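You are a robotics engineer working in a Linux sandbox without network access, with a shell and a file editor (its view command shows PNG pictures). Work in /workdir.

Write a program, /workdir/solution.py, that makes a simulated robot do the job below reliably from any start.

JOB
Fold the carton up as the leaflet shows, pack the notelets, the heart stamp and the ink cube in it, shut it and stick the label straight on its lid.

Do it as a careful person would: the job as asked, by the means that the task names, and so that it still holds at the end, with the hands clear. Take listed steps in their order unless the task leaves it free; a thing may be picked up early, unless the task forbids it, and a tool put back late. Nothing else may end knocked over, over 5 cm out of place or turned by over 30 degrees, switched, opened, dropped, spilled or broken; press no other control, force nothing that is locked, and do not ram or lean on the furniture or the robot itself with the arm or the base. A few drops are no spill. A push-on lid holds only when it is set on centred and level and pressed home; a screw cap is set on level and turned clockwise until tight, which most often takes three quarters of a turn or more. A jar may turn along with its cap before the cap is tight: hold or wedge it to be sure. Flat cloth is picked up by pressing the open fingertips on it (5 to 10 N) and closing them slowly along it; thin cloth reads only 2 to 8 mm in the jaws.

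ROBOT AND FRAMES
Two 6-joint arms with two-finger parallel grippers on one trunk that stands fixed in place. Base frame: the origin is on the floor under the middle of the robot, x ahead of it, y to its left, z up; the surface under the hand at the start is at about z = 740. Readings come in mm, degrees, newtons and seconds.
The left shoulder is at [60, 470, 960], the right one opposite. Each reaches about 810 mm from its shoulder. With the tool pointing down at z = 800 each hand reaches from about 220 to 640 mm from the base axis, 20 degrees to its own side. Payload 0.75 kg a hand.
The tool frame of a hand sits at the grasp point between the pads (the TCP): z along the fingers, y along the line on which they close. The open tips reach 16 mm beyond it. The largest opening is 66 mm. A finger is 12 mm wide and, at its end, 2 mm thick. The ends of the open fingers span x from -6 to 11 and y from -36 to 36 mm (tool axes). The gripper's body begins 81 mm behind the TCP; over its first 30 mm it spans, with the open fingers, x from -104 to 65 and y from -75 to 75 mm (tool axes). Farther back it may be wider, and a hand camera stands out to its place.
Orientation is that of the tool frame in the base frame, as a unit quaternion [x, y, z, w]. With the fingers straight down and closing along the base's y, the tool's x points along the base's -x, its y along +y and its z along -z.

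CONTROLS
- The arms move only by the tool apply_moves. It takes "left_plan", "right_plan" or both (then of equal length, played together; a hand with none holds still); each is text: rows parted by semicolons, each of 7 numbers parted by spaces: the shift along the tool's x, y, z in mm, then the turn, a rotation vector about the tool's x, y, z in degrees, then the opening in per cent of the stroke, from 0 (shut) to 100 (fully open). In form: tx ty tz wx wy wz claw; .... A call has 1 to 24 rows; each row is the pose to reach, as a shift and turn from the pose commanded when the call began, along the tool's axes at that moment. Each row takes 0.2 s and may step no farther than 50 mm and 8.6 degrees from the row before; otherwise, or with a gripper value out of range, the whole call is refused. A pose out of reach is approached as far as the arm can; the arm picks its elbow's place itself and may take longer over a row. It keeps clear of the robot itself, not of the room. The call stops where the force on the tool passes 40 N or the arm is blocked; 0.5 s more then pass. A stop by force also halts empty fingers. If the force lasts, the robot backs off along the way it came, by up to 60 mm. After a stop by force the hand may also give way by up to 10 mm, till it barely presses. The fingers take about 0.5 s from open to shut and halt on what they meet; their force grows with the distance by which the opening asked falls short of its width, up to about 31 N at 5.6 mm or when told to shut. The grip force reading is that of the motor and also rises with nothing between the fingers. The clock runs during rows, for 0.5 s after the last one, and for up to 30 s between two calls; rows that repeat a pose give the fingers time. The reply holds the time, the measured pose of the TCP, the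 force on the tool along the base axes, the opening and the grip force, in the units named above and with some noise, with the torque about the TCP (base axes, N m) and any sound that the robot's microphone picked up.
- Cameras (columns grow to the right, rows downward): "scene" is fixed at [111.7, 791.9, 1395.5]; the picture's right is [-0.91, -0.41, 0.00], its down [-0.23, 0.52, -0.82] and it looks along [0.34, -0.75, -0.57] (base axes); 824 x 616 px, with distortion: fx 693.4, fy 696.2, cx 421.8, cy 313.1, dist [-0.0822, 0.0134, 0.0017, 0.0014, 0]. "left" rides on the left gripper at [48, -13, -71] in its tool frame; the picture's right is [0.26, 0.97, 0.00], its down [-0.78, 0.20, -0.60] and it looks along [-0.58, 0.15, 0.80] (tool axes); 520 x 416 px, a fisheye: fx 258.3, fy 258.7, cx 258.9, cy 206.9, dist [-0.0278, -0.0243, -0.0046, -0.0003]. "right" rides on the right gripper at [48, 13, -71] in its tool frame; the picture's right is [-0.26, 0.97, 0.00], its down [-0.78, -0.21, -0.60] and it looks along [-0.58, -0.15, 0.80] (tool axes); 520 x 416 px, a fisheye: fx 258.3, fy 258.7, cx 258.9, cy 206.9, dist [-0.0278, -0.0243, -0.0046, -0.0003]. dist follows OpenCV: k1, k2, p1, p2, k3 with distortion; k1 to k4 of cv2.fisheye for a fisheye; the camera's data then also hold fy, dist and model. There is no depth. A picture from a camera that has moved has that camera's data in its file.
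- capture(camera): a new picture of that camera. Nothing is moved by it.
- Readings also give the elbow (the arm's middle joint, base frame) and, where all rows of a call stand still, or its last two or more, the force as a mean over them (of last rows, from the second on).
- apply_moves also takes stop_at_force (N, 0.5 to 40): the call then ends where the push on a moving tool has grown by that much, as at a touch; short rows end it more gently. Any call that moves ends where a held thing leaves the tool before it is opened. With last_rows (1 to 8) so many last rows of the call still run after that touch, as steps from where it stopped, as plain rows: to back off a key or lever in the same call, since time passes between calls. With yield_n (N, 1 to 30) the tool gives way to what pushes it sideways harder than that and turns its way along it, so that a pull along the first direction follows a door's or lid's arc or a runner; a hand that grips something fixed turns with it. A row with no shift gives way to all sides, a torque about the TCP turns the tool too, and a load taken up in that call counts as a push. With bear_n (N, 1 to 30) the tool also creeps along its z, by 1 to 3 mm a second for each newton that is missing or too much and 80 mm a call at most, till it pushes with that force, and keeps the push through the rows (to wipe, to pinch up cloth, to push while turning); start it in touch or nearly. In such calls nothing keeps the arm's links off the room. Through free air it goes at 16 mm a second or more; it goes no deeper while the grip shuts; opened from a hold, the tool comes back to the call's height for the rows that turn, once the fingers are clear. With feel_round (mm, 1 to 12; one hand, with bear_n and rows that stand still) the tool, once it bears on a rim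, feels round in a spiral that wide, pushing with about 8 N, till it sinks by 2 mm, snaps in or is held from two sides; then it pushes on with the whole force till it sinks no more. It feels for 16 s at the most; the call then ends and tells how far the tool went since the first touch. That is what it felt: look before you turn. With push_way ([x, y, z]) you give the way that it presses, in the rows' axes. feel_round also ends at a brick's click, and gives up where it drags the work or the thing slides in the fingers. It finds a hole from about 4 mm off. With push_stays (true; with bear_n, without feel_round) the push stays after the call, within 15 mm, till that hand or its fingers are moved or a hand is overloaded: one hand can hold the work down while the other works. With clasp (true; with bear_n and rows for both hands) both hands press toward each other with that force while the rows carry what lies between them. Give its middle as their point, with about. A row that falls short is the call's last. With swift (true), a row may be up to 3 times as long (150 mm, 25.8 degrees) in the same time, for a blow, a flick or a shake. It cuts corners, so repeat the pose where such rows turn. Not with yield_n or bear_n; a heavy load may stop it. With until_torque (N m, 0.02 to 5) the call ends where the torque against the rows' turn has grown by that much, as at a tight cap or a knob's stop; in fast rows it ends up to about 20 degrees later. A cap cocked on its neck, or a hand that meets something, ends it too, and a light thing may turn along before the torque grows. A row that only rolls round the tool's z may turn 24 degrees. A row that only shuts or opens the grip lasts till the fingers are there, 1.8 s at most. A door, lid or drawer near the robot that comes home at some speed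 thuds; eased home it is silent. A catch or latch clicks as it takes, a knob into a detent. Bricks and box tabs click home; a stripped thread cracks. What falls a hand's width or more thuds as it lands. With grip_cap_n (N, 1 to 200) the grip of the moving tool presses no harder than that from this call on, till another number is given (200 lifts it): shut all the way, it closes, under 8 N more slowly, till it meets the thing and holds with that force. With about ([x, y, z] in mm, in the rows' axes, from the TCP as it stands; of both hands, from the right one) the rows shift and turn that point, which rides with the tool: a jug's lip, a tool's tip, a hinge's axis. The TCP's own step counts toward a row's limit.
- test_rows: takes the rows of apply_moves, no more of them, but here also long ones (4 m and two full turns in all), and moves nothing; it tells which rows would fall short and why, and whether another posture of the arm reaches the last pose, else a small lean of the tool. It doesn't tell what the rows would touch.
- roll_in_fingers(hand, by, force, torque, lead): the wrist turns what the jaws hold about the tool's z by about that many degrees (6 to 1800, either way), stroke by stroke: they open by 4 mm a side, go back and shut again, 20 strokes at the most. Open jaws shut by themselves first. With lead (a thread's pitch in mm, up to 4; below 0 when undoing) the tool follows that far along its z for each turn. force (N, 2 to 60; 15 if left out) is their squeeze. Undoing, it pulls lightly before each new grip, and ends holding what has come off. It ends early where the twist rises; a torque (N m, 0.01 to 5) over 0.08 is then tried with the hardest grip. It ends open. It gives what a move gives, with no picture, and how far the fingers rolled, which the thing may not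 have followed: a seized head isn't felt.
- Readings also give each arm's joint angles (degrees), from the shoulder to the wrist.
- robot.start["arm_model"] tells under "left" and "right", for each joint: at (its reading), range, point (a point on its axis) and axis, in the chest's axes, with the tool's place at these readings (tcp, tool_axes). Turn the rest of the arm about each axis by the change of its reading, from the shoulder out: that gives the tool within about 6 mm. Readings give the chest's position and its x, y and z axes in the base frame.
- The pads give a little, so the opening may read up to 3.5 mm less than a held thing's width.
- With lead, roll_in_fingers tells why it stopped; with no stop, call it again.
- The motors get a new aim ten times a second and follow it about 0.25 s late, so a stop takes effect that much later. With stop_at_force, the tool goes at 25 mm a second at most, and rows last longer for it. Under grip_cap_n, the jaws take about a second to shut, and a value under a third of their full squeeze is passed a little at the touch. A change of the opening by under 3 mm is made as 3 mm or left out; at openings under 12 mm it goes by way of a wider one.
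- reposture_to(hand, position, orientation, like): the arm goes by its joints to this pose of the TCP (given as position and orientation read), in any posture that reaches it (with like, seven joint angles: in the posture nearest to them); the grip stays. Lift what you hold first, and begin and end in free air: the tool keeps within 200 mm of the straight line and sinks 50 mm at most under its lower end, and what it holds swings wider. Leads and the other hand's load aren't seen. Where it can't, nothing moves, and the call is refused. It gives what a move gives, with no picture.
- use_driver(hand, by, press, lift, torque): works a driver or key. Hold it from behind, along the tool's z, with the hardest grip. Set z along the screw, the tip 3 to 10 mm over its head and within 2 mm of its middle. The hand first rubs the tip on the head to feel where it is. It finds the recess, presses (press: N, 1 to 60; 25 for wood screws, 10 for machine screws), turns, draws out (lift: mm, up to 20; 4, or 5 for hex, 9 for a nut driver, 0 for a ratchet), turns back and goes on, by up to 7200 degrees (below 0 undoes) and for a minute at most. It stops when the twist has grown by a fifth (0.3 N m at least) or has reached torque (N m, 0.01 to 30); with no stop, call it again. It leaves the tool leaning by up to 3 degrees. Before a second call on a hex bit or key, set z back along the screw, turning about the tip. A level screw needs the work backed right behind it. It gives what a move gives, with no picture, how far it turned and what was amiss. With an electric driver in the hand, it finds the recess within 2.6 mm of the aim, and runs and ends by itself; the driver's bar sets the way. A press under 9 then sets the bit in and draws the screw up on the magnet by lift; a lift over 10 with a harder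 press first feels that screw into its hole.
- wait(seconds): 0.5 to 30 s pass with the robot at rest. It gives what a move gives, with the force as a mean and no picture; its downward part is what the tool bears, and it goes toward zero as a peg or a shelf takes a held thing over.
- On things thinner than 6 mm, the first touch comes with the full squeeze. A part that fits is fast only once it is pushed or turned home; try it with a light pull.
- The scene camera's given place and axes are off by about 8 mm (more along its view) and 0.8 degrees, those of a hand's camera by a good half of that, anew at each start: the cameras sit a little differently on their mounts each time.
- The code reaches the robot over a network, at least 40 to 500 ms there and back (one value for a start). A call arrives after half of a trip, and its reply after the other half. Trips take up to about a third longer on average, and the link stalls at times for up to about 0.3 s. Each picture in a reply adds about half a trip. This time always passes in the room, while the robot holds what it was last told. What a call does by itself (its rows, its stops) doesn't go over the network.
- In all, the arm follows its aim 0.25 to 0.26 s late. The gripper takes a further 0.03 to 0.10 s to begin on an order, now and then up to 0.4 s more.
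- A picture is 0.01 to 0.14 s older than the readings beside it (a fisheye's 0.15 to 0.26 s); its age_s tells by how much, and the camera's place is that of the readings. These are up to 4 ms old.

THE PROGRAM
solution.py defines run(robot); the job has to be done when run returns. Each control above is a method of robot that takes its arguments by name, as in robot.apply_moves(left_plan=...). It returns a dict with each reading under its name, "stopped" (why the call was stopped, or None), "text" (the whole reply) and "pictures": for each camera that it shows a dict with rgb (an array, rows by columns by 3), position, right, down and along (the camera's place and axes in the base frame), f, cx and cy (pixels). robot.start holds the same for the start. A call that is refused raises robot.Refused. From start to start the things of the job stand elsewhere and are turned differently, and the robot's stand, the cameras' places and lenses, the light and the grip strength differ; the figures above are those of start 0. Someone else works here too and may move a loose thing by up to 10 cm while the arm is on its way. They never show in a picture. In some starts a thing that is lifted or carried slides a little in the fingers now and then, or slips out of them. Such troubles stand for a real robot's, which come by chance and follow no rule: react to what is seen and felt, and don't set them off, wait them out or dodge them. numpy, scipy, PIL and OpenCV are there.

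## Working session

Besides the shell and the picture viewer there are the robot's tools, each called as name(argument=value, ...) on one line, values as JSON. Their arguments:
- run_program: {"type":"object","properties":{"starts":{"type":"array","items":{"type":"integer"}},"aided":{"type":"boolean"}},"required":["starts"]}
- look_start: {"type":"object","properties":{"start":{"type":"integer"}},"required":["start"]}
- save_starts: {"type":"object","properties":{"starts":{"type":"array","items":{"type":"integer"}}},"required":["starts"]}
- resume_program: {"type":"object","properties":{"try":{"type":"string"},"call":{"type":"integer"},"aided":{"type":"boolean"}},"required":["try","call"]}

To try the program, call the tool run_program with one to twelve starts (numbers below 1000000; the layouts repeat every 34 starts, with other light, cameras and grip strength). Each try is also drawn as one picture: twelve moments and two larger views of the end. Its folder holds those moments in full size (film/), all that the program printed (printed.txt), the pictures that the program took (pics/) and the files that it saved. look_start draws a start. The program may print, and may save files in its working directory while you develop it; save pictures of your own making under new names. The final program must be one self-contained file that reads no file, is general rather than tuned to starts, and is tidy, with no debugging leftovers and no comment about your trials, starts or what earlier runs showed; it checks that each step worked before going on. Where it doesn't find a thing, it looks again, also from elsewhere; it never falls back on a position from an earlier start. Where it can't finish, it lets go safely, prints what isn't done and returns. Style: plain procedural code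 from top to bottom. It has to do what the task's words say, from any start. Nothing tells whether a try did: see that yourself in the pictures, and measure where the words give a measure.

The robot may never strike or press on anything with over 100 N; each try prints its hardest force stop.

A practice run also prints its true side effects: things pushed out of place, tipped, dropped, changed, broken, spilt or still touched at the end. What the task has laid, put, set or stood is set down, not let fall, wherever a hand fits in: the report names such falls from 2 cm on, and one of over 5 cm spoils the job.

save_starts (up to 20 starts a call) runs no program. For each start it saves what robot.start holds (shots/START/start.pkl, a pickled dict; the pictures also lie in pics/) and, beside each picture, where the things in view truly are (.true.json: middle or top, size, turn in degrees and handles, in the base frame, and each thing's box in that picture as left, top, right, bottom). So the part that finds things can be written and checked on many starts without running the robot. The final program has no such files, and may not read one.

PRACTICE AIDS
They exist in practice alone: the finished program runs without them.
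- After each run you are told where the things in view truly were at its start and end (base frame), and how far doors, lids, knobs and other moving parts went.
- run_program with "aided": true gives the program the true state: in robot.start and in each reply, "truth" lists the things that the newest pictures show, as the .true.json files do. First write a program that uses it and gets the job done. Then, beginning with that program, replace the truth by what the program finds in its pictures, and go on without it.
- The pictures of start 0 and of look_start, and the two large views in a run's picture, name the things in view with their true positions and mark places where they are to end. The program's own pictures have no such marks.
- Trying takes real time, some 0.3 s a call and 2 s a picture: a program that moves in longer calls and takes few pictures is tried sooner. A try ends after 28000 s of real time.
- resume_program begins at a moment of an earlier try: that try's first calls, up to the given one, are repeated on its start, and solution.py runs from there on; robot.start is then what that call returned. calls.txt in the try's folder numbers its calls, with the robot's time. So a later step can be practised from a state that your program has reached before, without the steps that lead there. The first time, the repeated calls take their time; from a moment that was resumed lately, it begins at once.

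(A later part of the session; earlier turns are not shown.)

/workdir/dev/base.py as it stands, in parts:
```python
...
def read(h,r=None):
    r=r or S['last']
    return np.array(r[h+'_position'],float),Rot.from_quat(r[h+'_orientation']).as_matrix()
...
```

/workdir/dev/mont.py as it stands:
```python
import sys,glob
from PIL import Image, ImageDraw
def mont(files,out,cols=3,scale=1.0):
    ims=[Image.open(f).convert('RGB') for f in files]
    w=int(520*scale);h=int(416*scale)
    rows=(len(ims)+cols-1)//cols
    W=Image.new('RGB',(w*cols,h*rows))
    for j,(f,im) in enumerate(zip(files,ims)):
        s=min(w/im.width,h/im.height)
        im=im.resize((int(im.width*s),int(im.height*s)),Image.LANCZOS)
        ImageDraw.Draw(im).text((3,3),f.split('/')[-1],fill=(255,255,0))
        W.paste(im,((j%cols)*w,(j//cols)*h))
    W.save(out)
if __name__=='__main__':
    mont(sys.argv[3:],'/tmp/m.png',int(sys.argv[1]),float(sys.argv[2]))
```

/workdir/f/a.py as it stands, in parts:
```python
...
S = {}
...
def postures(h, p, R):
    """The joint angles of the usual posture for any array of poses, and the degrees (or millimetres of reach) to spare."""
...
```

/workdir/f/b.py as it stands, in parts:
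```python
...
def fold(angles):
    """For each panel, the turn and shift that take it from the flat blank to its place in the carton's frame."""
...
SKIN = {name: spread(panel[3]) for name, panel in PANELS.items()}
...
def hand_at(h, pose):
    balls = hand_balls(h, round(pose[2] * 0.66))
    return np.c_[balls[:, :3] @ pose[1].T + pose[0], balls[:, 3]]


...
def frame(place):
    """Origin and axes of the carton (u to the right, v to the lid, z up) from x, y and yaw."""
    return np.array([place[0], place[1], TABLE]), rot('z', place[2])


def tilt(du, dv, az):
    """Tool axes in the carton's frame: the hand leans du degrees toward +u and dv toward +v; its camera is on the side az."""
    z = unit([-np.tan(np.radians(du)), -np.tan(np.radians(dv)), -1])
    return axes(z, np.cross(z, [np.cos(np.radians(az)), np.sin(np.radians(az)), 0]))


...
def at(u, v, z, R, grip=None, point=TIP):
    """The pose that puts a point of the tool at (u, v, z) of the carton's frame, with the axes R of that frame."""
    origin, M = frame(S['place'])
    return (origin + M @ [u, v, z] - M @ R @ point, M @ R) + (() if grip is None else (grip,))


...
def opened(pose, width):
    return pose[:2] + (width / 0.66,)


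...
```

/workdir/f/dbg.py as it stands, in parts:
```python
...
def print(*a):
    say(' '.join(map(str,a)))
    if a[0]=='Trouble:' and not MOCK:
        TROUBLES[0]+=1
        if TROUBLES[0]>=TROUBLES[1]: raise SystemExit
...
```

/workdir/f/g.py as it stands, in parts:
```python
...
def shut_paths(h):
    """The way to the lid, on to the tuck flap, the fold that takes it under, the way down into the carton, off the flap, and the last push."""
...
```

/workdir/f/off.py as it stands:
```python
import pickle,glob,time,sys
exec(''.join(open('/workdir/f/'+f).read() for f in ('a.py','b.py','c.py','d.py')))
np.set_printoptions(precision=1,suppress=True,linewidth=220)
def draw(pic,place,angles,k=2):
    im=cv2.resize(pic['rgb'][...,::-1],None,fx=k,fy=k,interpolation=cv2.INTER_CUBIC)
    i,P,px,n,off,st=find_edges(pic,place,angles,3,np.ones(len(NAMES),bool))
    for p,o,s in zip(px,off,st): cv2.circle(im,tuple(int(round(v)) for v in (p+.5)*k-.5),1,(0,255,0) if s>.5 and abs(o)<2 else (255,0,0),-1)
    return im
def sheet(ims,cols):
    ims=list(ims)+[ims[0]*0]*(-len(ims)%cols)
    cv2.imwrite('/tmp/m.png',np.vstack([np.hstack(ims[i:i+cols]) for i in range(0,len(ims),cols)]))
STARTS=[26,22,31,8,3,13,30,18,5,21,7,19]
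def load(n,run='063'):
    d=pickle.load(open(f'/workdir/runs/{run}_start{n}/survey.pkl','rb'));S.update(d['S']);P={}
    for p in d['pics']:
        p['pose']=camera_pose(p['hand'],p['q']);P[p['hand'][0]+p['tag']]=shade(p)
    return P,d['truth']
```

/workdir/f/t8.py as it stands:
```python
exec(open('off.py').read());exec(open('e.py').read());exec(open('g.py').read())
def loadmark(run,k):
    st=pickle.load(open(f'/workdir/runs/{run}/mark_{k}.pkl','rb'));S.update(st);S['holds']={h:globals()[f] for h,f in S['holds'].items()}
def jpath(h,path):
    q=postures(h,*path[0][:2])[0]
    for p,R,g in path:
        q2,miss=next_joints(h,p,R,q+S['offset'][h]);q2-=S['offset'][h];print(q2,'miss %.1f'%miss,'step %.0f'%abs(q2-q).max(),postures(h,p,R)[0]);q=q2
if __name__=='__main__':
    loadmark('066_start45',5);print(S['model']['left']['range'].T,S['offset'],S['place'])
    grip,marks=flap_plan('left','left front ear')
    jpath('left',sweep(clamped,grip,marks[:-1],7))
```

resume_program(try="066_start65", call=735, aided=true)

```text
start 65: the program ran to its end; ended at 1497 s after 125 calls; force stops 0; side effects: none; picture: runs/074_start65/film.png
truly, at the start (base frame, mm): carton middle [363.0, 65.0, 741.0], turned -106.0 degrees; notelets middle [319.0, -191.0, 756.0], turned -67.0 degrees; carton inside top [367.0, 64.0, 742.0], turned -106.0 degrees; heart stamp middle [408.0, -171.0, 758.0], turned -78.0 degrees; ink cube middle [479.0, -131.0, 757.0], turned -65.0 degrees; label middle [402.0, 399.0, 815.0], turned -60.0 degrees; gift box parts board middle [400.0, -164.0, 744.0], turned -71.0 degrees; carton left outer wall middle [390.0, 163.0, 741.0], turned to -0.0 degrees (shut 90.0, open 0.0); carton left wall top middle [397.0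, 189.0, 741.0], turned to -0.0 degrees (shut 90.0, open 0.0); carton left inner wall middle [405.0, 215.0, 741.0], turned to -0.0 degrees (shut 90.0, open 0.0); carton left front ear middle [321.0, 173.0, 741.0], turned to -0.0 degrees (shut 90.0, open 0.0); carton right inner wall middle [322.0, -84.0, 741.0], turned to -0.0 degrees (shut 90.0, open 0.0); carton left back ear middle [455.0, 136.0, 741.0], turned to 0.0 degrees (shut 90.0, open 0.0); carton right wall top middle [329.0, -58.0, 741.0], turned to -0.0 degrees (shut 90.0, open 0.0); carton front wall middle [295.0, 84.0, 741.0], turned to -0.0 degrees (shut 90.0, open 0.0); carton right back ear middle [405.0, -43.0, 741.0], turned to 0.0 degrees (shut 90.0, open 0.0)
truly, at the end (base frame, mm): carton inside top [370.0, 50.0, 742.0], turned -74.0 degrees; label middle [372.0, 29.0, 790.0], turned -74.0 degrees; label feeder middle [443.0, 423.0, 777.0], turned -60.0 degrees; carton left wall top middle [346.0, 120.0, 791.0], turned to 84.7 degrees (shut 90.0, open 0.0); carton left outer wall middle [346.0, 122.0, 766.0], turned to 89.5 degrees (shut 90.0, open 0.0); carton left lid wing middle [348.0, 115.0, 771.0], turned to 88.8 degrees (shut 90.0, open 0.0); carton left inner wall middle [347.0, 118.0, 767.0], turned to 94.4 degrees (shut 90.0, open 0.0); gift box parts board middle [400.0, -164.0, 743.0], turned -71.0 degrees; carton lid middle [366.0, 49.0, 789.0], turned to 91.4 degrees (shut 90.0, open 0.0); carton back wall middle [410.0, 62.0, 766.0], turned to 91.2 degrees (shut 90.0, open 0.0); carton right wall top middle [386.0, -22.0, 791.0], turned to 89.2 degrees (shut 90.0, open 0.0); carton tuck flap middle [324.0, 37.0, 765.0], turned to 88.0 degrees (shut 90.0, open 0.0); carton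 front wall middle [322.0, 37.0, 766.0], turned to 89.3 degrees (shut 90.0, open 0.0); carton right outer wall middle [387.0, -24.0, 766.0], turned to 89.4 degrees (shut 90.0, open 0.0); carton right lid wing middle [384.0, -16.0, 771.0], turned to 88.8 degrees (shut 90.0, open 0.0); carton right inner wall middle [385.0, -19.0, 767.0], turned to 89.9 degrees (shut 90.0, open 0.0)
truly, parts that move: carton left outer wall turns from 90 (shut) to 0 (open) degrees: -0 at the start, -0 to 89.5 on the way, 89.5 at the end; carton left wall top turns from 90 (shut) to 0 (open) degrees: -0 at the start, -0 to 85 on the way, 84.7 at the end; carton left inner wall turns from 90 (shut) to 0 (open) degrees: -0 at the start, -0 to 94.4 on the way, 94.4 at the end; carton left front ear turns from 90 (shut) to 0 (open) degrees: -0 at the start, -0 to 89.4 on the way, 89.4 at the end; carton right inner wall turns from 90 (shut) to 0 (open) degrees: -0 at the start, -0 to 91.3 on the way, 89.9 at the end; carton left back ear turns from 90 (shut) to 0 (open) degrees: 0 at the start, 0 to 0 on the way, 0 at the end; carton right wall top turns from 90 (shut) to 0 (open) degrees: -0 at the start, -0 to 90.4 on the way, 89.2 at the end; carton front wall turns from 90 (shut) to 0 (open) degrees: -0 at the start, -0 to 89.8 on the way, 89.3 at the end
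#19 shut_lid call 735 t 0
   drag [340.  28. -72.] -> [356.  40. -80.] r:wall cost 3
   NOTE 772 stopped stopped in row 2 (left hand): the held thing left the tool; the commanded pose is now the measured one
   NOTE 772 stopped in row 2 (left hand) the held thing left the tool; the commanded pose is now the measured one
#20 stick_label call 788 t 1379
   spot label 0.89 e[ 1.3 -1.6  0.2]
   spot label 0.82 e[ 0.5 -1.4  0.2]
   in hand (55, 0, 180) None 0.34
#21 smooth_label call 822 t 1442
end call 860 t 1497
```

```bash
cd /workdir/f; ./lg 074_start65 760 860 | grep -v "visit, travel" | sed -E 's/ r ?7[0-9]\.[0-9]* .* g[12][0-9] f[^a-z]*/ /'| cut -c1-150; ls ../runs/074_start65/pics | tail -24 | grep png
```

```text
 760 shut_lid, go l-15.7 80.4 91.7 e-0.7 -0.9 -0.5 w65.7 g0 f1. 0. 3. li=-40 tu=63
 761 shut_lid l-16.3 14.2 127.8 e-1.3 2.3 -0.9 w47.5 g0 f-12. 8. 0. tu=63 li=16
 762 shut_lid, fold_under l-17.5 12. 119.8 e-2.5 0.6 -7.2 w44.8 g0 f12. -9. -1. tu=72 li=20
 763 shut_lid, fold_under l-17.5 14.3 120.9 e-2.5 3.1 -2.8 w42.6 g2 f 9. -5. 6. tu=79 li=19
 764 shut_lid, fold_under l-17.5 15.4 123.6 e-2.5 1. 7.7 w30.4 g4 f 3. 0. 16. tu=93 li=22
 width for 126: 22.6 now 30.4
 width for 130: 21.3 now 30.4
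 765 shut_lid, fold_under l-17. 19. 125.7 e-2. 2.3 11.8 w22.0 g9 f 2. 3. 19. tu=105 li=18
 width for 126: 18.3 now 22.0
 width for 130: 17.2 now 22.0
 766 shut_lid, fold_under l-17. 19.5 126. e-2. 2.7 12.1 w21.3 g19 f-0. 2. 19. tu=108 li=16
 width for 126: 17.8 now 21.3
 width for 122: 18.8 now 21.3
 767 shut_lid, fold_under l-15.8 14.4 127.1 e-0.8 3. 0. w60.0 g0 f-6. 5. -0. tu=66 li=13
 768 shut_lid, fold_under l-15.7 13.8 125.4 e-0.7 2.4 -1.7 w46.4 g0 f-3. 3. 3. tu=66 li=17
 769 shut_lid, fold_under l-16.8 15. 120.1 e-1.8 3.8 -3.6 w43.3 g1 f12. -9. 3. tu=80 li=20
 770 shut_lid, fold_under l-16.8 15.5 123.7 e-1.8 1.1 7.7 w30.4 g2 f 3. -1. 18. tu=93 li=22
 width for 126: 22.6 now 30.4
 width for 130: 21.3 now 30.4
 771 shut_lid, fold_under l-16.7 16.6 125.5 e-1.7 -0.1 11.6 w23.2 g11 f 1. 2. 20. tu=101 li=19
 width for 126: 18.5 now 23.2
 width for 130: 17.5 now 23.2
 772 shut_lid, fold_under l-17.1 11. 114.1 e-2.1 -5.8 0.2 w17.1 g2 f-3. 2. -0. tu=135 li=27
 NOTE 772 stopped stopped in row 2 (left hand): the held thing left the tool; the commanded pose is now the measured one
 773 shut_lid, fold_under, restate l-17. 10.9 113.8 e-2. -5.8 -0.1 w16.7 g2 f-1. -0. 6. tu=135 li=27
 774 shut_lid, fold_under, restate l-16.8 10.8 113.5 e-1.8 -6. -0.4 w16.7 g2 f-2. -0. 6. tu=135 li=28
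 775 shut_lid, fold_under l-16.9 10.7 113.4 e-1.9 -6.1 -0.5 w16.7 g2 f-1. -0. 5. tu=135 li=28
 width for 126: 21.0 now 16.7
 width for 122: 22.3 now 16.7
 776 shut_lid, fold_under l-16.8 10.8 113.4 e-1.8 -6. -0.5 w16.7 g2 f-3. 3. 0. tu=135 li=28
 777 shut_lid, release, press l-16.8 11.1 113.6 e-1.8 -5.7 -0.3 w16.7 g2 f-3. 3. -0. tu=135 li=28
 778 shut_lid, release l-16.2 11.8 114.3 e-1.2 -4.9 0.4 w16.7 g2 f-1. 2. 1. r112.2 -24.9 79.9 e0.3 1.8 2.9 w36.9 g0 f 5. 9. -4. tu=135 li=26
 780 shut_lid l-16.8 -23.4 60. e-1.8 -1.7 -3.5 w17.1 g3 f 1. -1. 4. tu=133 li=77 li=94
 781 shut_lid l-18.4 -42. 66.4 e-3.4 0.8 -3.4 w57.8 g0 f 7. -8. -3. tu=101 li=75 li=94
 782 shut_lid l-19.4 -45.5 49.9 e-4.4 0. -1.6 w57.4 g0 f-2. 5. 14. tu=88 li=92 li=94
 783 shut_lid, wait l-19.1 -45.4 49.9 e-4.1 0.1 -1.6 w57.4 g0 f-2. 4. 13. tu=88 li=92 li=94
 784 shut_lid, press l-18.7 -45.3 50.3 e0.4 0.1 0.4 w57.4 g0 f-2. 2. -1. tu=88 li=92 li=94
 785 shut_lid l-16.7 -43.5 110.6 e2. 1.7 0.3 w57.4 g0 f 1. -1. -5. li=91 tu=88 li=94
 788 l q0.85 350 49 -79 e-1. 0.5 -0.9 li 90/nan rt 82/89
#20 stick_label call 788 t 1379
 789 peel_label, view_thing, travel li=91 tu=88
 top label 403.3 397.4 815.5 300.3 0.89 791 true {centre: 402.0, 399.0, 815.0, yaw: -60.0, tilt: 0}
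 spot label 0.89 e 1.3 -1.6 0.2
 792 stick_label, peel_label, travel l-321.9 87.9 122.8 e0.8 0.6 3.8 w29.6 g0 f 6. -4. -2. li=91 tu=88
 top label 402.5 397.6 815.5 300. 0.82 794 true {centre: 402.0, 399.0, 815.0, yaw: -60.0, tilt: 0}
 spot label 0.82 e 0.5 -1.4 0.2
 795 stick_label, peel_label, go l-324. 89.3 78.5 e0.1 0.9 1.7 w29.6 g0 f-0. -1. 3. li=91 tu=88
 796 stick_label, peel_label, settle l-324.3 88.1 76.6 e-0.2 -0.3 -0.3 w29.6 g0 f-0. 1. 3. li=91 tu=88
 797 stick_label, peel_label, go l-326.9 103.6 88.2 e2.5 0.1 1.4 w29.6 g0 f-4. -0. -4. li=91 tu=88
 798 stick_label, peel_label l-328.2 100.2 84.4 e-2.9 8.4 6.2 w0.0 g32 f 5. 1. 12. li=91 tu=88
 799 stick_label, peel_label, go li=91 tu=88
 801 label_in_hand, label_in_hand, travel li=91 tu=88 li=94
 top label -2.7 51.8 0. 181.2 0.34 804 true {centre: 348.0, 42.0, 891.0, yaw: -179.0, tilt: 72}
 in hand (55, 0, 180) None 0.34
 top label 390.1 57.7 815.5 286.6 0.39 806 true {centre: 348.0, 42.0, 891.0, yaw: -179.0, tilt: 72}
 no label 0.39 806
 top label 274.9 -62. 815.5 182.8 0.44 808 true {centre: 348.0, 42.0, 891.0, yaw: -179.0, tilt: 72}
 no label 0.44 808
 810 stick_label, carry, travel l 22.7 1.1 133.8 e 0.6 -1.1 -3.4 w0.0 g32 f-2. 8. 0. li=91 tu=88
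 812 r q0.82 351 48 -79 e-0.1 0.3 -0.2 rfe 82/89
 813 stick_label, go l20.6 2.6 98. e-1.4 0.3 -4.2 w0.0 g32 f-1. -0. 3. li=81 tu=97
 814 stick_label, settle l21.5 2.1 99.3 e-0.5 -0.2 -2.9 w0.0 g33 f 2. -1. -5. li=81 tu=97
 815 stick_label, settle l 23.6 2.5 103. e1.6 0.2 0.8 w0.0 g32 f 1. -2. -4. li=81 tu=97
 816 stick_label, settle l 22.6 1.8 101.2 e 0.6 -0.5 -1. w0.0 g32 f 4. -10. -3. li=81 tu=97
 817 stick_label l 22.1 -17.9 60.1 e0.1 0.6 3.1 w0.0 g33 f 0. -0. 4. li=91 tu=88
 818 stick_label l 24.1 -11. 65.2 e 2.1 -2. 1.3 w24.3 g0 f 1. -3. -6. li=88 tu=92
 819 stick_label, go l23.3 -3.8 58. e1.3 2. 2.8 w24.3 g0 f-6. 8. 1. li=87 tu=92
 820 stick_label l 21.3 -11.2 52.9 e-0.7 4.5 -0.7 w44.5 g0 f 9. -11. 4. li=91 tu=88
 821 stick_label, go l 23.9 -15.4 61.6 e 1.9 0.3 -0. w44.1 g0 f 5. -6. -5. li=91 tu=88
 822 stick_label, go l 23.2 -15.9 92.9 e 1.2 -0.3 -0.7 w44.1 g0 f 2. -2. -4. li=91 tu=88
#21 smooth_label call 822 t 1442
 824 r q0.86 366 53 -76 e 0.1 0.1 -0.1 rfe 82/89
 825 smooth_label, travel l22.8 27.2 80.6 e 0.7 -0.7 0.5 w12.9 g0 f 5. -7. -3. li=91 tu=88
 826 smooth_label, go l22.7 27.1 53.5 e 0.7 -0.9 1.5 w12.9 g0 f-0. 1. 3. li=91 tu=88
 827 smooth_label l22.3 27.2 51.4 e 0.3 -0.8 1.4 w12.9 g0 f 3. -4. 12. li=91 tu=88
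 828 smooth_label, go l22.8 12.8 55.1 e 0.8 -1.2 3.6 w12.9 g0 f 0. -1. 3. li=91 tu=88
 829 smooth_label l21.7 12.5 50.8 e-0.3 -1.5 1.3 w12.9 g0 f 0. -2. 12. li=91 tu=88
 830 smooth_label, go l23.5 -1. 52.8 e 1.5 -1. 1.9 w12.9 g0 f 0. -1. 3. li=91 tu=88
 831 smooth_label l22.6 -1.1 50.2 e 0.6 -1.1 1.3 w12.9 g0 f 3. -6. 12. li=92 tu=88
 832 smooth_label, go l 21.7 -15.6 51.7 e-0.3 -1.6 1.3 w12.9 g0 f 1. -0. 3. li=92 tu=88
 833 smooth_label l 20.9 -15.7 49.7 e-1.1 -1.7 1.4 w12.9 g0 f-4. 4. 12. li=92 tu=88
 834 smooth_label, go l 21.2 -28.7 51.8 e-0.8 -0.7 2. w12.9 g0 f 0. -1. 3. li=91 tu=88
 835 smooth_label l 20.3 -28.7 48.8 e-1.7 -0.7 1. w12.9 g0 f 1. -3. 13. li=92 tu=88
 836 smooth_label, go l19.6 29.1 53. e-2.4 1.1 1. w38.0 g0 f-2. 3. 2. li=91 tu=88
 837 smooth_label l19.5 29.1 51.4 e-2.5 1.1 1.4 w38.0 g0 f-5. 8. 10. li=92 tu=88
 838 smooth_label, go l22.6 12.8 53.8 e 0.6 -1.2 2.3 w38.0 g0 f-0. -0. 2. li=91 tu=88
 839 smooth_label l21.6 12.4 50.7 e-0.4 -1.6 1.2 w38.0 g0 f-0. 0. 12. li=92 tu=88
 840 smooth_label, go l24.2 -3.3 53.2 e 2.2 -3.3 2.3 w38.0 g0 f 1. -1. 3. li=92 tu=88
 841 smooth_label l23. -3.8 50.2 e 1. -3.8 1.3 w38.0 g0 f-2. 1. 11. li=92 tu=88
 842 smooth_label, go l 22.8 -15.4 52.8 e 0.8 -1.4 2.5 w38.0 g0 f 0. -2. 3. li=92 tu=88
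 843 smooth_label l 21.6 -15.7 49.5 e-0.4 -1.7 1.2 w38.0 g0 f-0. -1. 11. li=92 tu=88
 844 smooth_label, go l 20.9 -30.2 53.5 e-1.1 -2.2 3.8 w38.0 g0 f 1. -1. 3. li=92 tu=88
 845 smooth_label l 20. -30.3 49. e-2. -2.3 1.2 w38.0 g0 f-1. 1. 11. li=92 tu=88
 846 smooth_label, go l 24. -29.8 119.8 e 2. -1.8 2. w66.1 g0 f 1. -2. -5. li=91 tu=88
 850 l q0.81 366 49 -74 e-0.3 0.3 -0.1 rfe 82/89 rt 82/89
 top label 370.9 29.6 790.5 284.1 0.77 852 true {centre: 372.0, 29.0, 790.0, yaw: -74.0, tilt: 3}
 853 withdraw, back_off, press l-152.9 -25. 134.4 e0. 0. 0.1 w66.1 g0 f 2. -2. -2. li=94 li=91
 854 withdraw, back_off l-152.8 -25. 134.6 e 0.1 -0. 0.2 w66.1 g0 f 2. -2. -4. li=94 li=91
 855 withdraw, back_off, go li=94
 856 withdraw, back_off, press li=94
 857 withdraw, back_off li=94
 858 withdraw, back_off, go li=94 li=91
end call 860 t 1497
811_left.png
817_left.png
848_left.png
851_left.png
854_left.png
864_right.png
866_left.png
868_right.png
872_right.png
885_right.png
911_left.png
913_left.png
```

View /workdir/runs/074_start65/film.png

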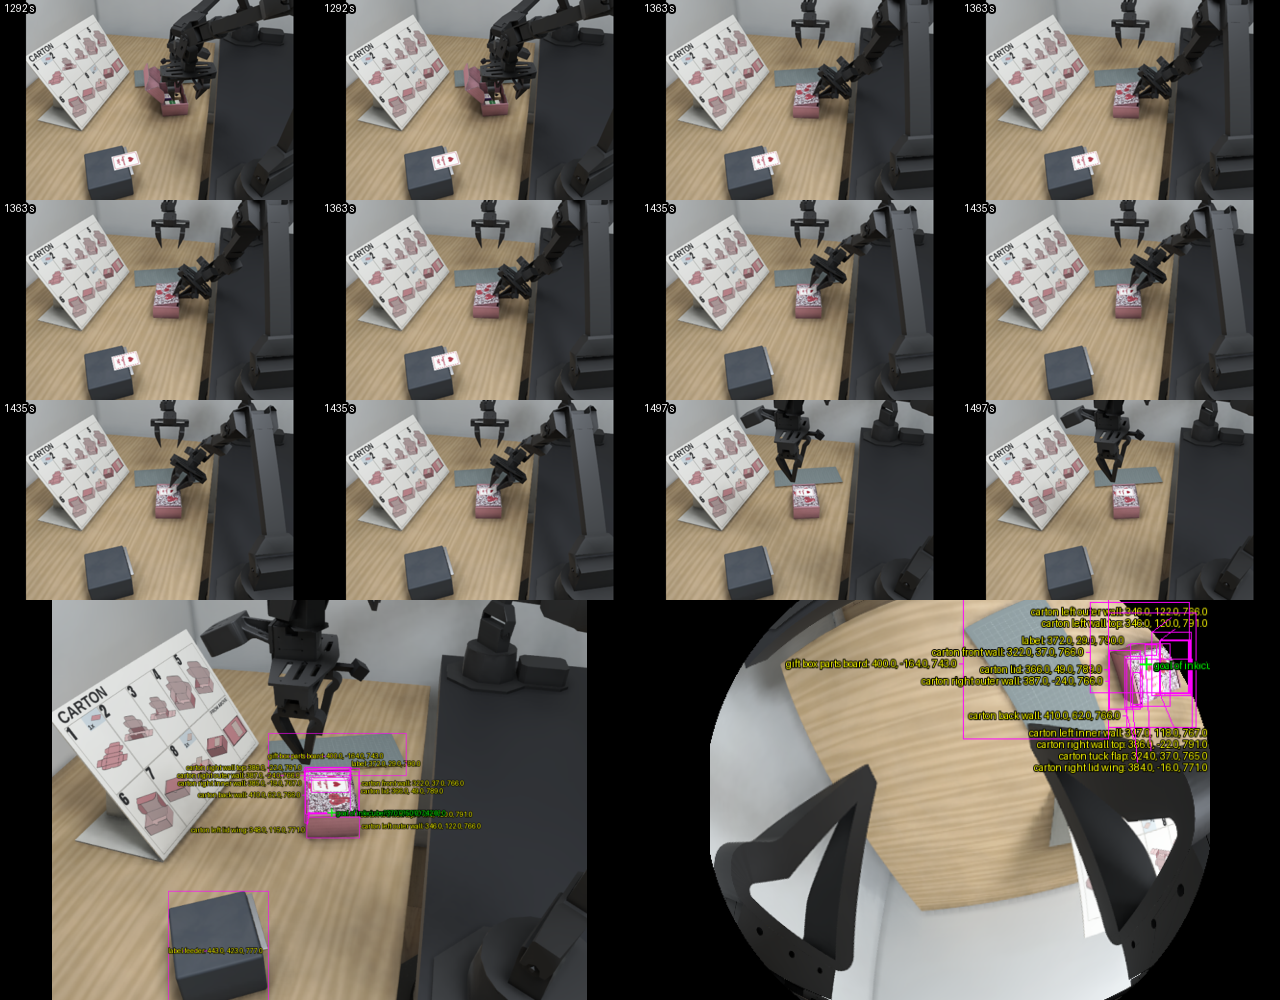

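```bash
cd /workdir/f; awk '$1>=760 && $1<=786 && $1 ~ /^[0-9]+$/' ../runs/074_start65/log.txt | sed -E "s/\[[^]]*'\]//; s/ r\[.*f\[[^]]*\]//" | cut -c1-200; python3 ../dev/mont.py 2 1.3 ../runs/074_start65/pics/864_right.png ../runs/074_start65/pics/913_left.png
```

```text
   760  l[-15.7  80.4  91.7] e[-0.7 -0.9 -0.5] w65.7 g0 f[1. 0. 3.] rt=89 ri=91 li=-40 ro=90 rfe=89 tu=63 lw=84 fr=90 rw=84 ba=90
   761  l[-16.3  14.2 127.8] e[-1.3  2.3 -0.9] w47.5 g0 f[-12.   8.   0.] rt=89 ri=91 ro=90 rfe=89 tu=63 rw=84 li=16 lw=84 fr=90 ba=91
   762  l[-17.5  12.  119.8] e[-2.5  0.6 -7.2] w44.8 g0 f[12. -9. -1.] rt=89 ri=91 ro=90 rfe=89 tu=72 rw=84 li=20 lw=84 fr=90 ba=91
   763  l[-17.5  14.3 120.9] e[-2.5  3.1 -2.8] w42.6 g2 f[ 9. -5.  6.] rt=89 ri=91 ro=90 rfe=89 tu=79 rw=84 li=19 lw=84 fr=90 ba=91
   764  l[-17.5  15.4 123.6] e[-2.5  1.   7.7] w30.4 g4 f[ 3.  0. 16.] rt=89 ri=91 ro=90 rfe=89 tu=93 rw=84 li=22 lw=84 fr=90 ba=88
   765  l[-17.   19.  125.7] e[-2.   2.3 11.8] w22.0 g9 f[ 2.  3. 19.] rt=90 ri=91 ro=90 tu=105 rfe=89 rw=84 li=18 lw=84 fr=90 ba=88
   766  l[-17.   19.5 126. ] e[-2.   2.7 12.1] w21.3 g19 f[-0.  2. 19.] rt=90 ri=91 ro=90 tu=108 rfe=89 rw=84 li=16 lw=84 fr=90 ba=90
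   767  l[-15.8  14.4 127.1] e[-0.8  3.   0. ] w60.0 g0 f[-6.  5. -0.] rt=90 tu=66 ri=91 ro=90 rfe=89 li=13 rw=84 lw=84 fr=90 ba=90
   768  l[-15.7  13.8 125.4] e[-0.7  2.4 -1.7] w46.4 g0 f[-3.  3.  3.] rt=90 ri=91 ro=90 rfe=89 tu=66 rw=84 li=17 lw=84 fr=90 ba=90
   769  l[-16.8  15.  120.1] e[-1.8  3.8 -3.6] w43.3 g1 f[12. -9.  3.] rt=90 ri=91 ro=90 rfe=89 tu=80 rw=84 li=20 lw=84 fr=90 ba=90
   770  l[-16.8  15.5 123.7] e[-1.8  1.1  7.7] w30.4 g2 f[ 3. -1. 18.] rt=90 ri=91 ro=90 rfe=89 tu=93 rw=84 li=22 lw=84 fr=90 ba=88
   771  l[-16.7  16.6 125.5] e[-1.7 -0.1 11.6] w23.2 g11 f[ 1.  2. 20.] rt=90 ri=90 ro=90 tu=101 rfe=89 rw=84 li=19 lw=84 fr=90 ba=89
   772  l[-17.1  11.  114.1] e[-2.1 -5.8  0.2] w17.1 g2 f[-3.  2. -0.] rt=90 ri=90 ro=90 tu=135 rfe=89 rw=84 li=27 lw=84 fr=90 lt=85
   773  l[-17.   10.9 113.8] e[-2.  -5.8 -0.1] w16.7 g2 f[-1. -0.  6.] rt=90 ri=90 ro=90 tu=135 rfe=89 rw=84 li=27 lw=84 fr=90 lt=85
   774  l[-16.8  10.8 113.5] e[-1.8 -6.  -0.4] w16.7 g2 f[-2. -0.  6.] rt=90 ri=90 ro=90 tu=135 rfe=89 rw=84 li=28 lw=84 fr=90 lt=85
   775  l[-16.9  10.7 113.4] e[-1.9 -6.1 -0.5] w16.7 g2 f[-1. -0.  5.] rt=90 ri=90 ro=90 tu=135 rfe=89 rw=84 li=28 lw=84 fr=90 lt=85
   776  l[-16.8  10.8 113.4] e[-1.8 -6.  -0.5] w16.7 g2 f[-3.  3.  0.] rt=90 ri=90 ro=90 tu=135 rfe=89 rw=84 li=28 lw=84 fr=90 lt=85
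   777  l[-16.8  11.1 113.6] e[-1.8 -5.7 -0.3] w16.7 g2 f[-3.  3. -0.] rt=90 ri=90 ro=90 tu=135 rfe=89 rw=84 li=28 lw=84 fr=90 lt=85
   778  l[-16.2  11.8 114.3] e[-1.2 -4.9  0.4] w16.7 g2 f[-1.  2.  1.] tu=135 li=26 rw=84 rt=89 lw=84 rfe=89 ro=89 ri=90 lt=85 ba=90
   779  l[-15.7  12.4 115.1] e[-0.7 -4.4  1.2] w16.7 g1 f[-1.  1.  0.] tu=135 li=26 lw=84 lt=85 rw=84 ba=90 li=94 lo=90 fr=90 rt=89
   780  l[-16.8 -23.4  60. ] e[-1.8 -1.7 -3.5] w17.1 g3 f[ 1. -1.  4.] tu=133 li=77 fr=90 lw=88 lt=85 li=94 lo=90 rw=88 ba=92 rt=89
   781  l[-18.4 -42.   66.4] e[-3.4  0.8 -3.4] w57.8 g0 f[ 7. -8. -3.] tu=101 li=75 fr=89 lw=88 lt=85 li=94 lo=90 rw=88 ba=91 rt=89
   782  l[-19.4 -45.5  49.9] e[-4.4  0.  -1.6] w57.4 g0 f[-2.  5. 14.] fr=89 tu=88 li=92 lt=85 lw=89 li=94 lo=90 ba=91 rw=89 rfe=89
   783  l[-19.1 -45.4  49.9] e[-4.1  0.1 -1.6] w57.4 g0 f[-2.  4. 13.] fr=89 tu=88 li=92 lt=85 lw=89 li=94 lo=90 ba=91 rw=89 rfe=89
   784  l[-18.7 -45.3  50.3] e[0.4 0.1 0.4] w57.4 g0 f[-2.  2. -1.] fr=89 tu=88 li=92 lt=85 lw=89 li=94 lo=90 ba=91 rt=89 rw=89
   785  l[-16.7 -43.5 110.6] e[2.  1.7 0.3] w57.4 g0 f[ 1. -1. -5.] li=91 lt=85 fr=89 tu=88 lw=89 li=94 lo=90 rt=89 ba=91 rw=89
   786   lt=85 rt=89 lo=90 lw=89 li=94 ro=89 rw=89 ri=90 rfe=89
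```

View /tmp/m.png

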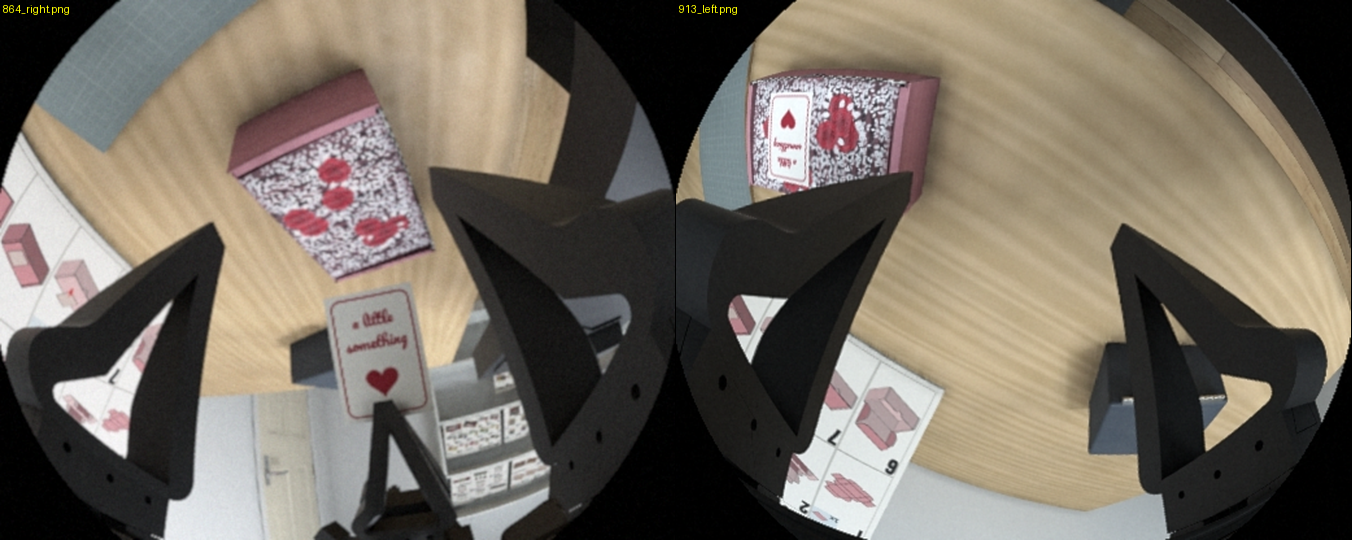

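```bash
cd /workdir/f; cat > t15.py <<'E'
exec(open("t8.py").read().rsplit("if __name__",1)[0])
loadmark('066_start65',19);S['place']=np.array([357,40,-80.])
o,M=frame(S['place'])
def pts(names):
    return np.vstack([SKIN[n]@R.T+t for n,(R,t) in fold(S['angles']).items() if n in names])@M.T+o
for v,z,lean in [(-10,32,-25),(-14,34,-32),(-15,36,-35),(-18,36,-35),(-15,37,-40),(-18,37,-40)]:
    P=at(73,v,z,tilt(0,lean,-90),6/.66);B=hand_at('right',P);out=[]
    for lid in (22,17,12,8):
        g=[]
        for tu in range(60,140,8):
            S['angles'].update(lid=lid,tuck=tu);g.append((cdist(pts(['tuck','right wing']),B[:,:3])-B[:,3]).min())
        out.append('%d:%.0f@%d'%(lid,min(g),60+8*np.argmin(g)))
    B=hand_at('right',opened(P,40));fw=(cdist(pts(['front']),B[:,:3])-B[:,3]).min()
    S['angles'].update(lid=-41,tuck=63);hh=[]
    for path in shut_paths('left')[:3]:
        for pose in path:
            A=hand_at('left',pose);B=hand_at('right',P);hh.append((cdist(A[:,:3],B[:,:3])-A[:,3:]-B[:,3]).min())
    print(v,z,lean,out,'front wall %.0f'%fw,'hands %.0f'%min(hh),postures('right',*P[:2]))
E
python3 t15.py
```

```text
-10 32 -25 ['22:-3@60', '17:4@68', '12:11@76', '8:16@60'] front wall 8 hands 8 (array([ 63.2,  39.3,  88.9, -31.6,  40.5,  77. ]), np.float64(30.65635206215856))
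-14 34 -32 ['22:14@68', '17:19@60', '12:22@60', '8:21@60'] front wall 3 hands 17 (array([ 66. ,  38.3,  93.6, -45.6,  38. ,  91.8]), np.float64(31.701107288957957))
-15 36 -35 ['22:17@60', '17:21@60', '12:26@60', '8:26@60'] front wall 2 hands 21 (array([ 67.1,  38. ,  95.3, -51.7,  37.9,  98.1]), np.float64(31.97932611843393))
-18 36 -35 ['22:20@60', '17:24@60', '12:27@60', '8:27@60'] front wall -0 hands 24 (array([ 67.4,  37.8,  95.7, -51.9,  37.9,  98.7]), np.float64(32.201213906585224))
-15 37 -40 ['22:20@60', '17:24@60', '12:28@60', '8:32@60'] front wall 0 hands 28 (array([ 68.7,  38.3,  97.4, -61.8,  38.6, 108.7]), np.float64(31.698912405726844))
-18 37 -40 ['22:22@60', '17:27@60', '12:31@60', '8:34@60'] front wall -2 hands 31 (array([ 69.1,  38.1,  97.9, -62. ,  38.7, 109.2]), np.float64(31.901385813291427))
```

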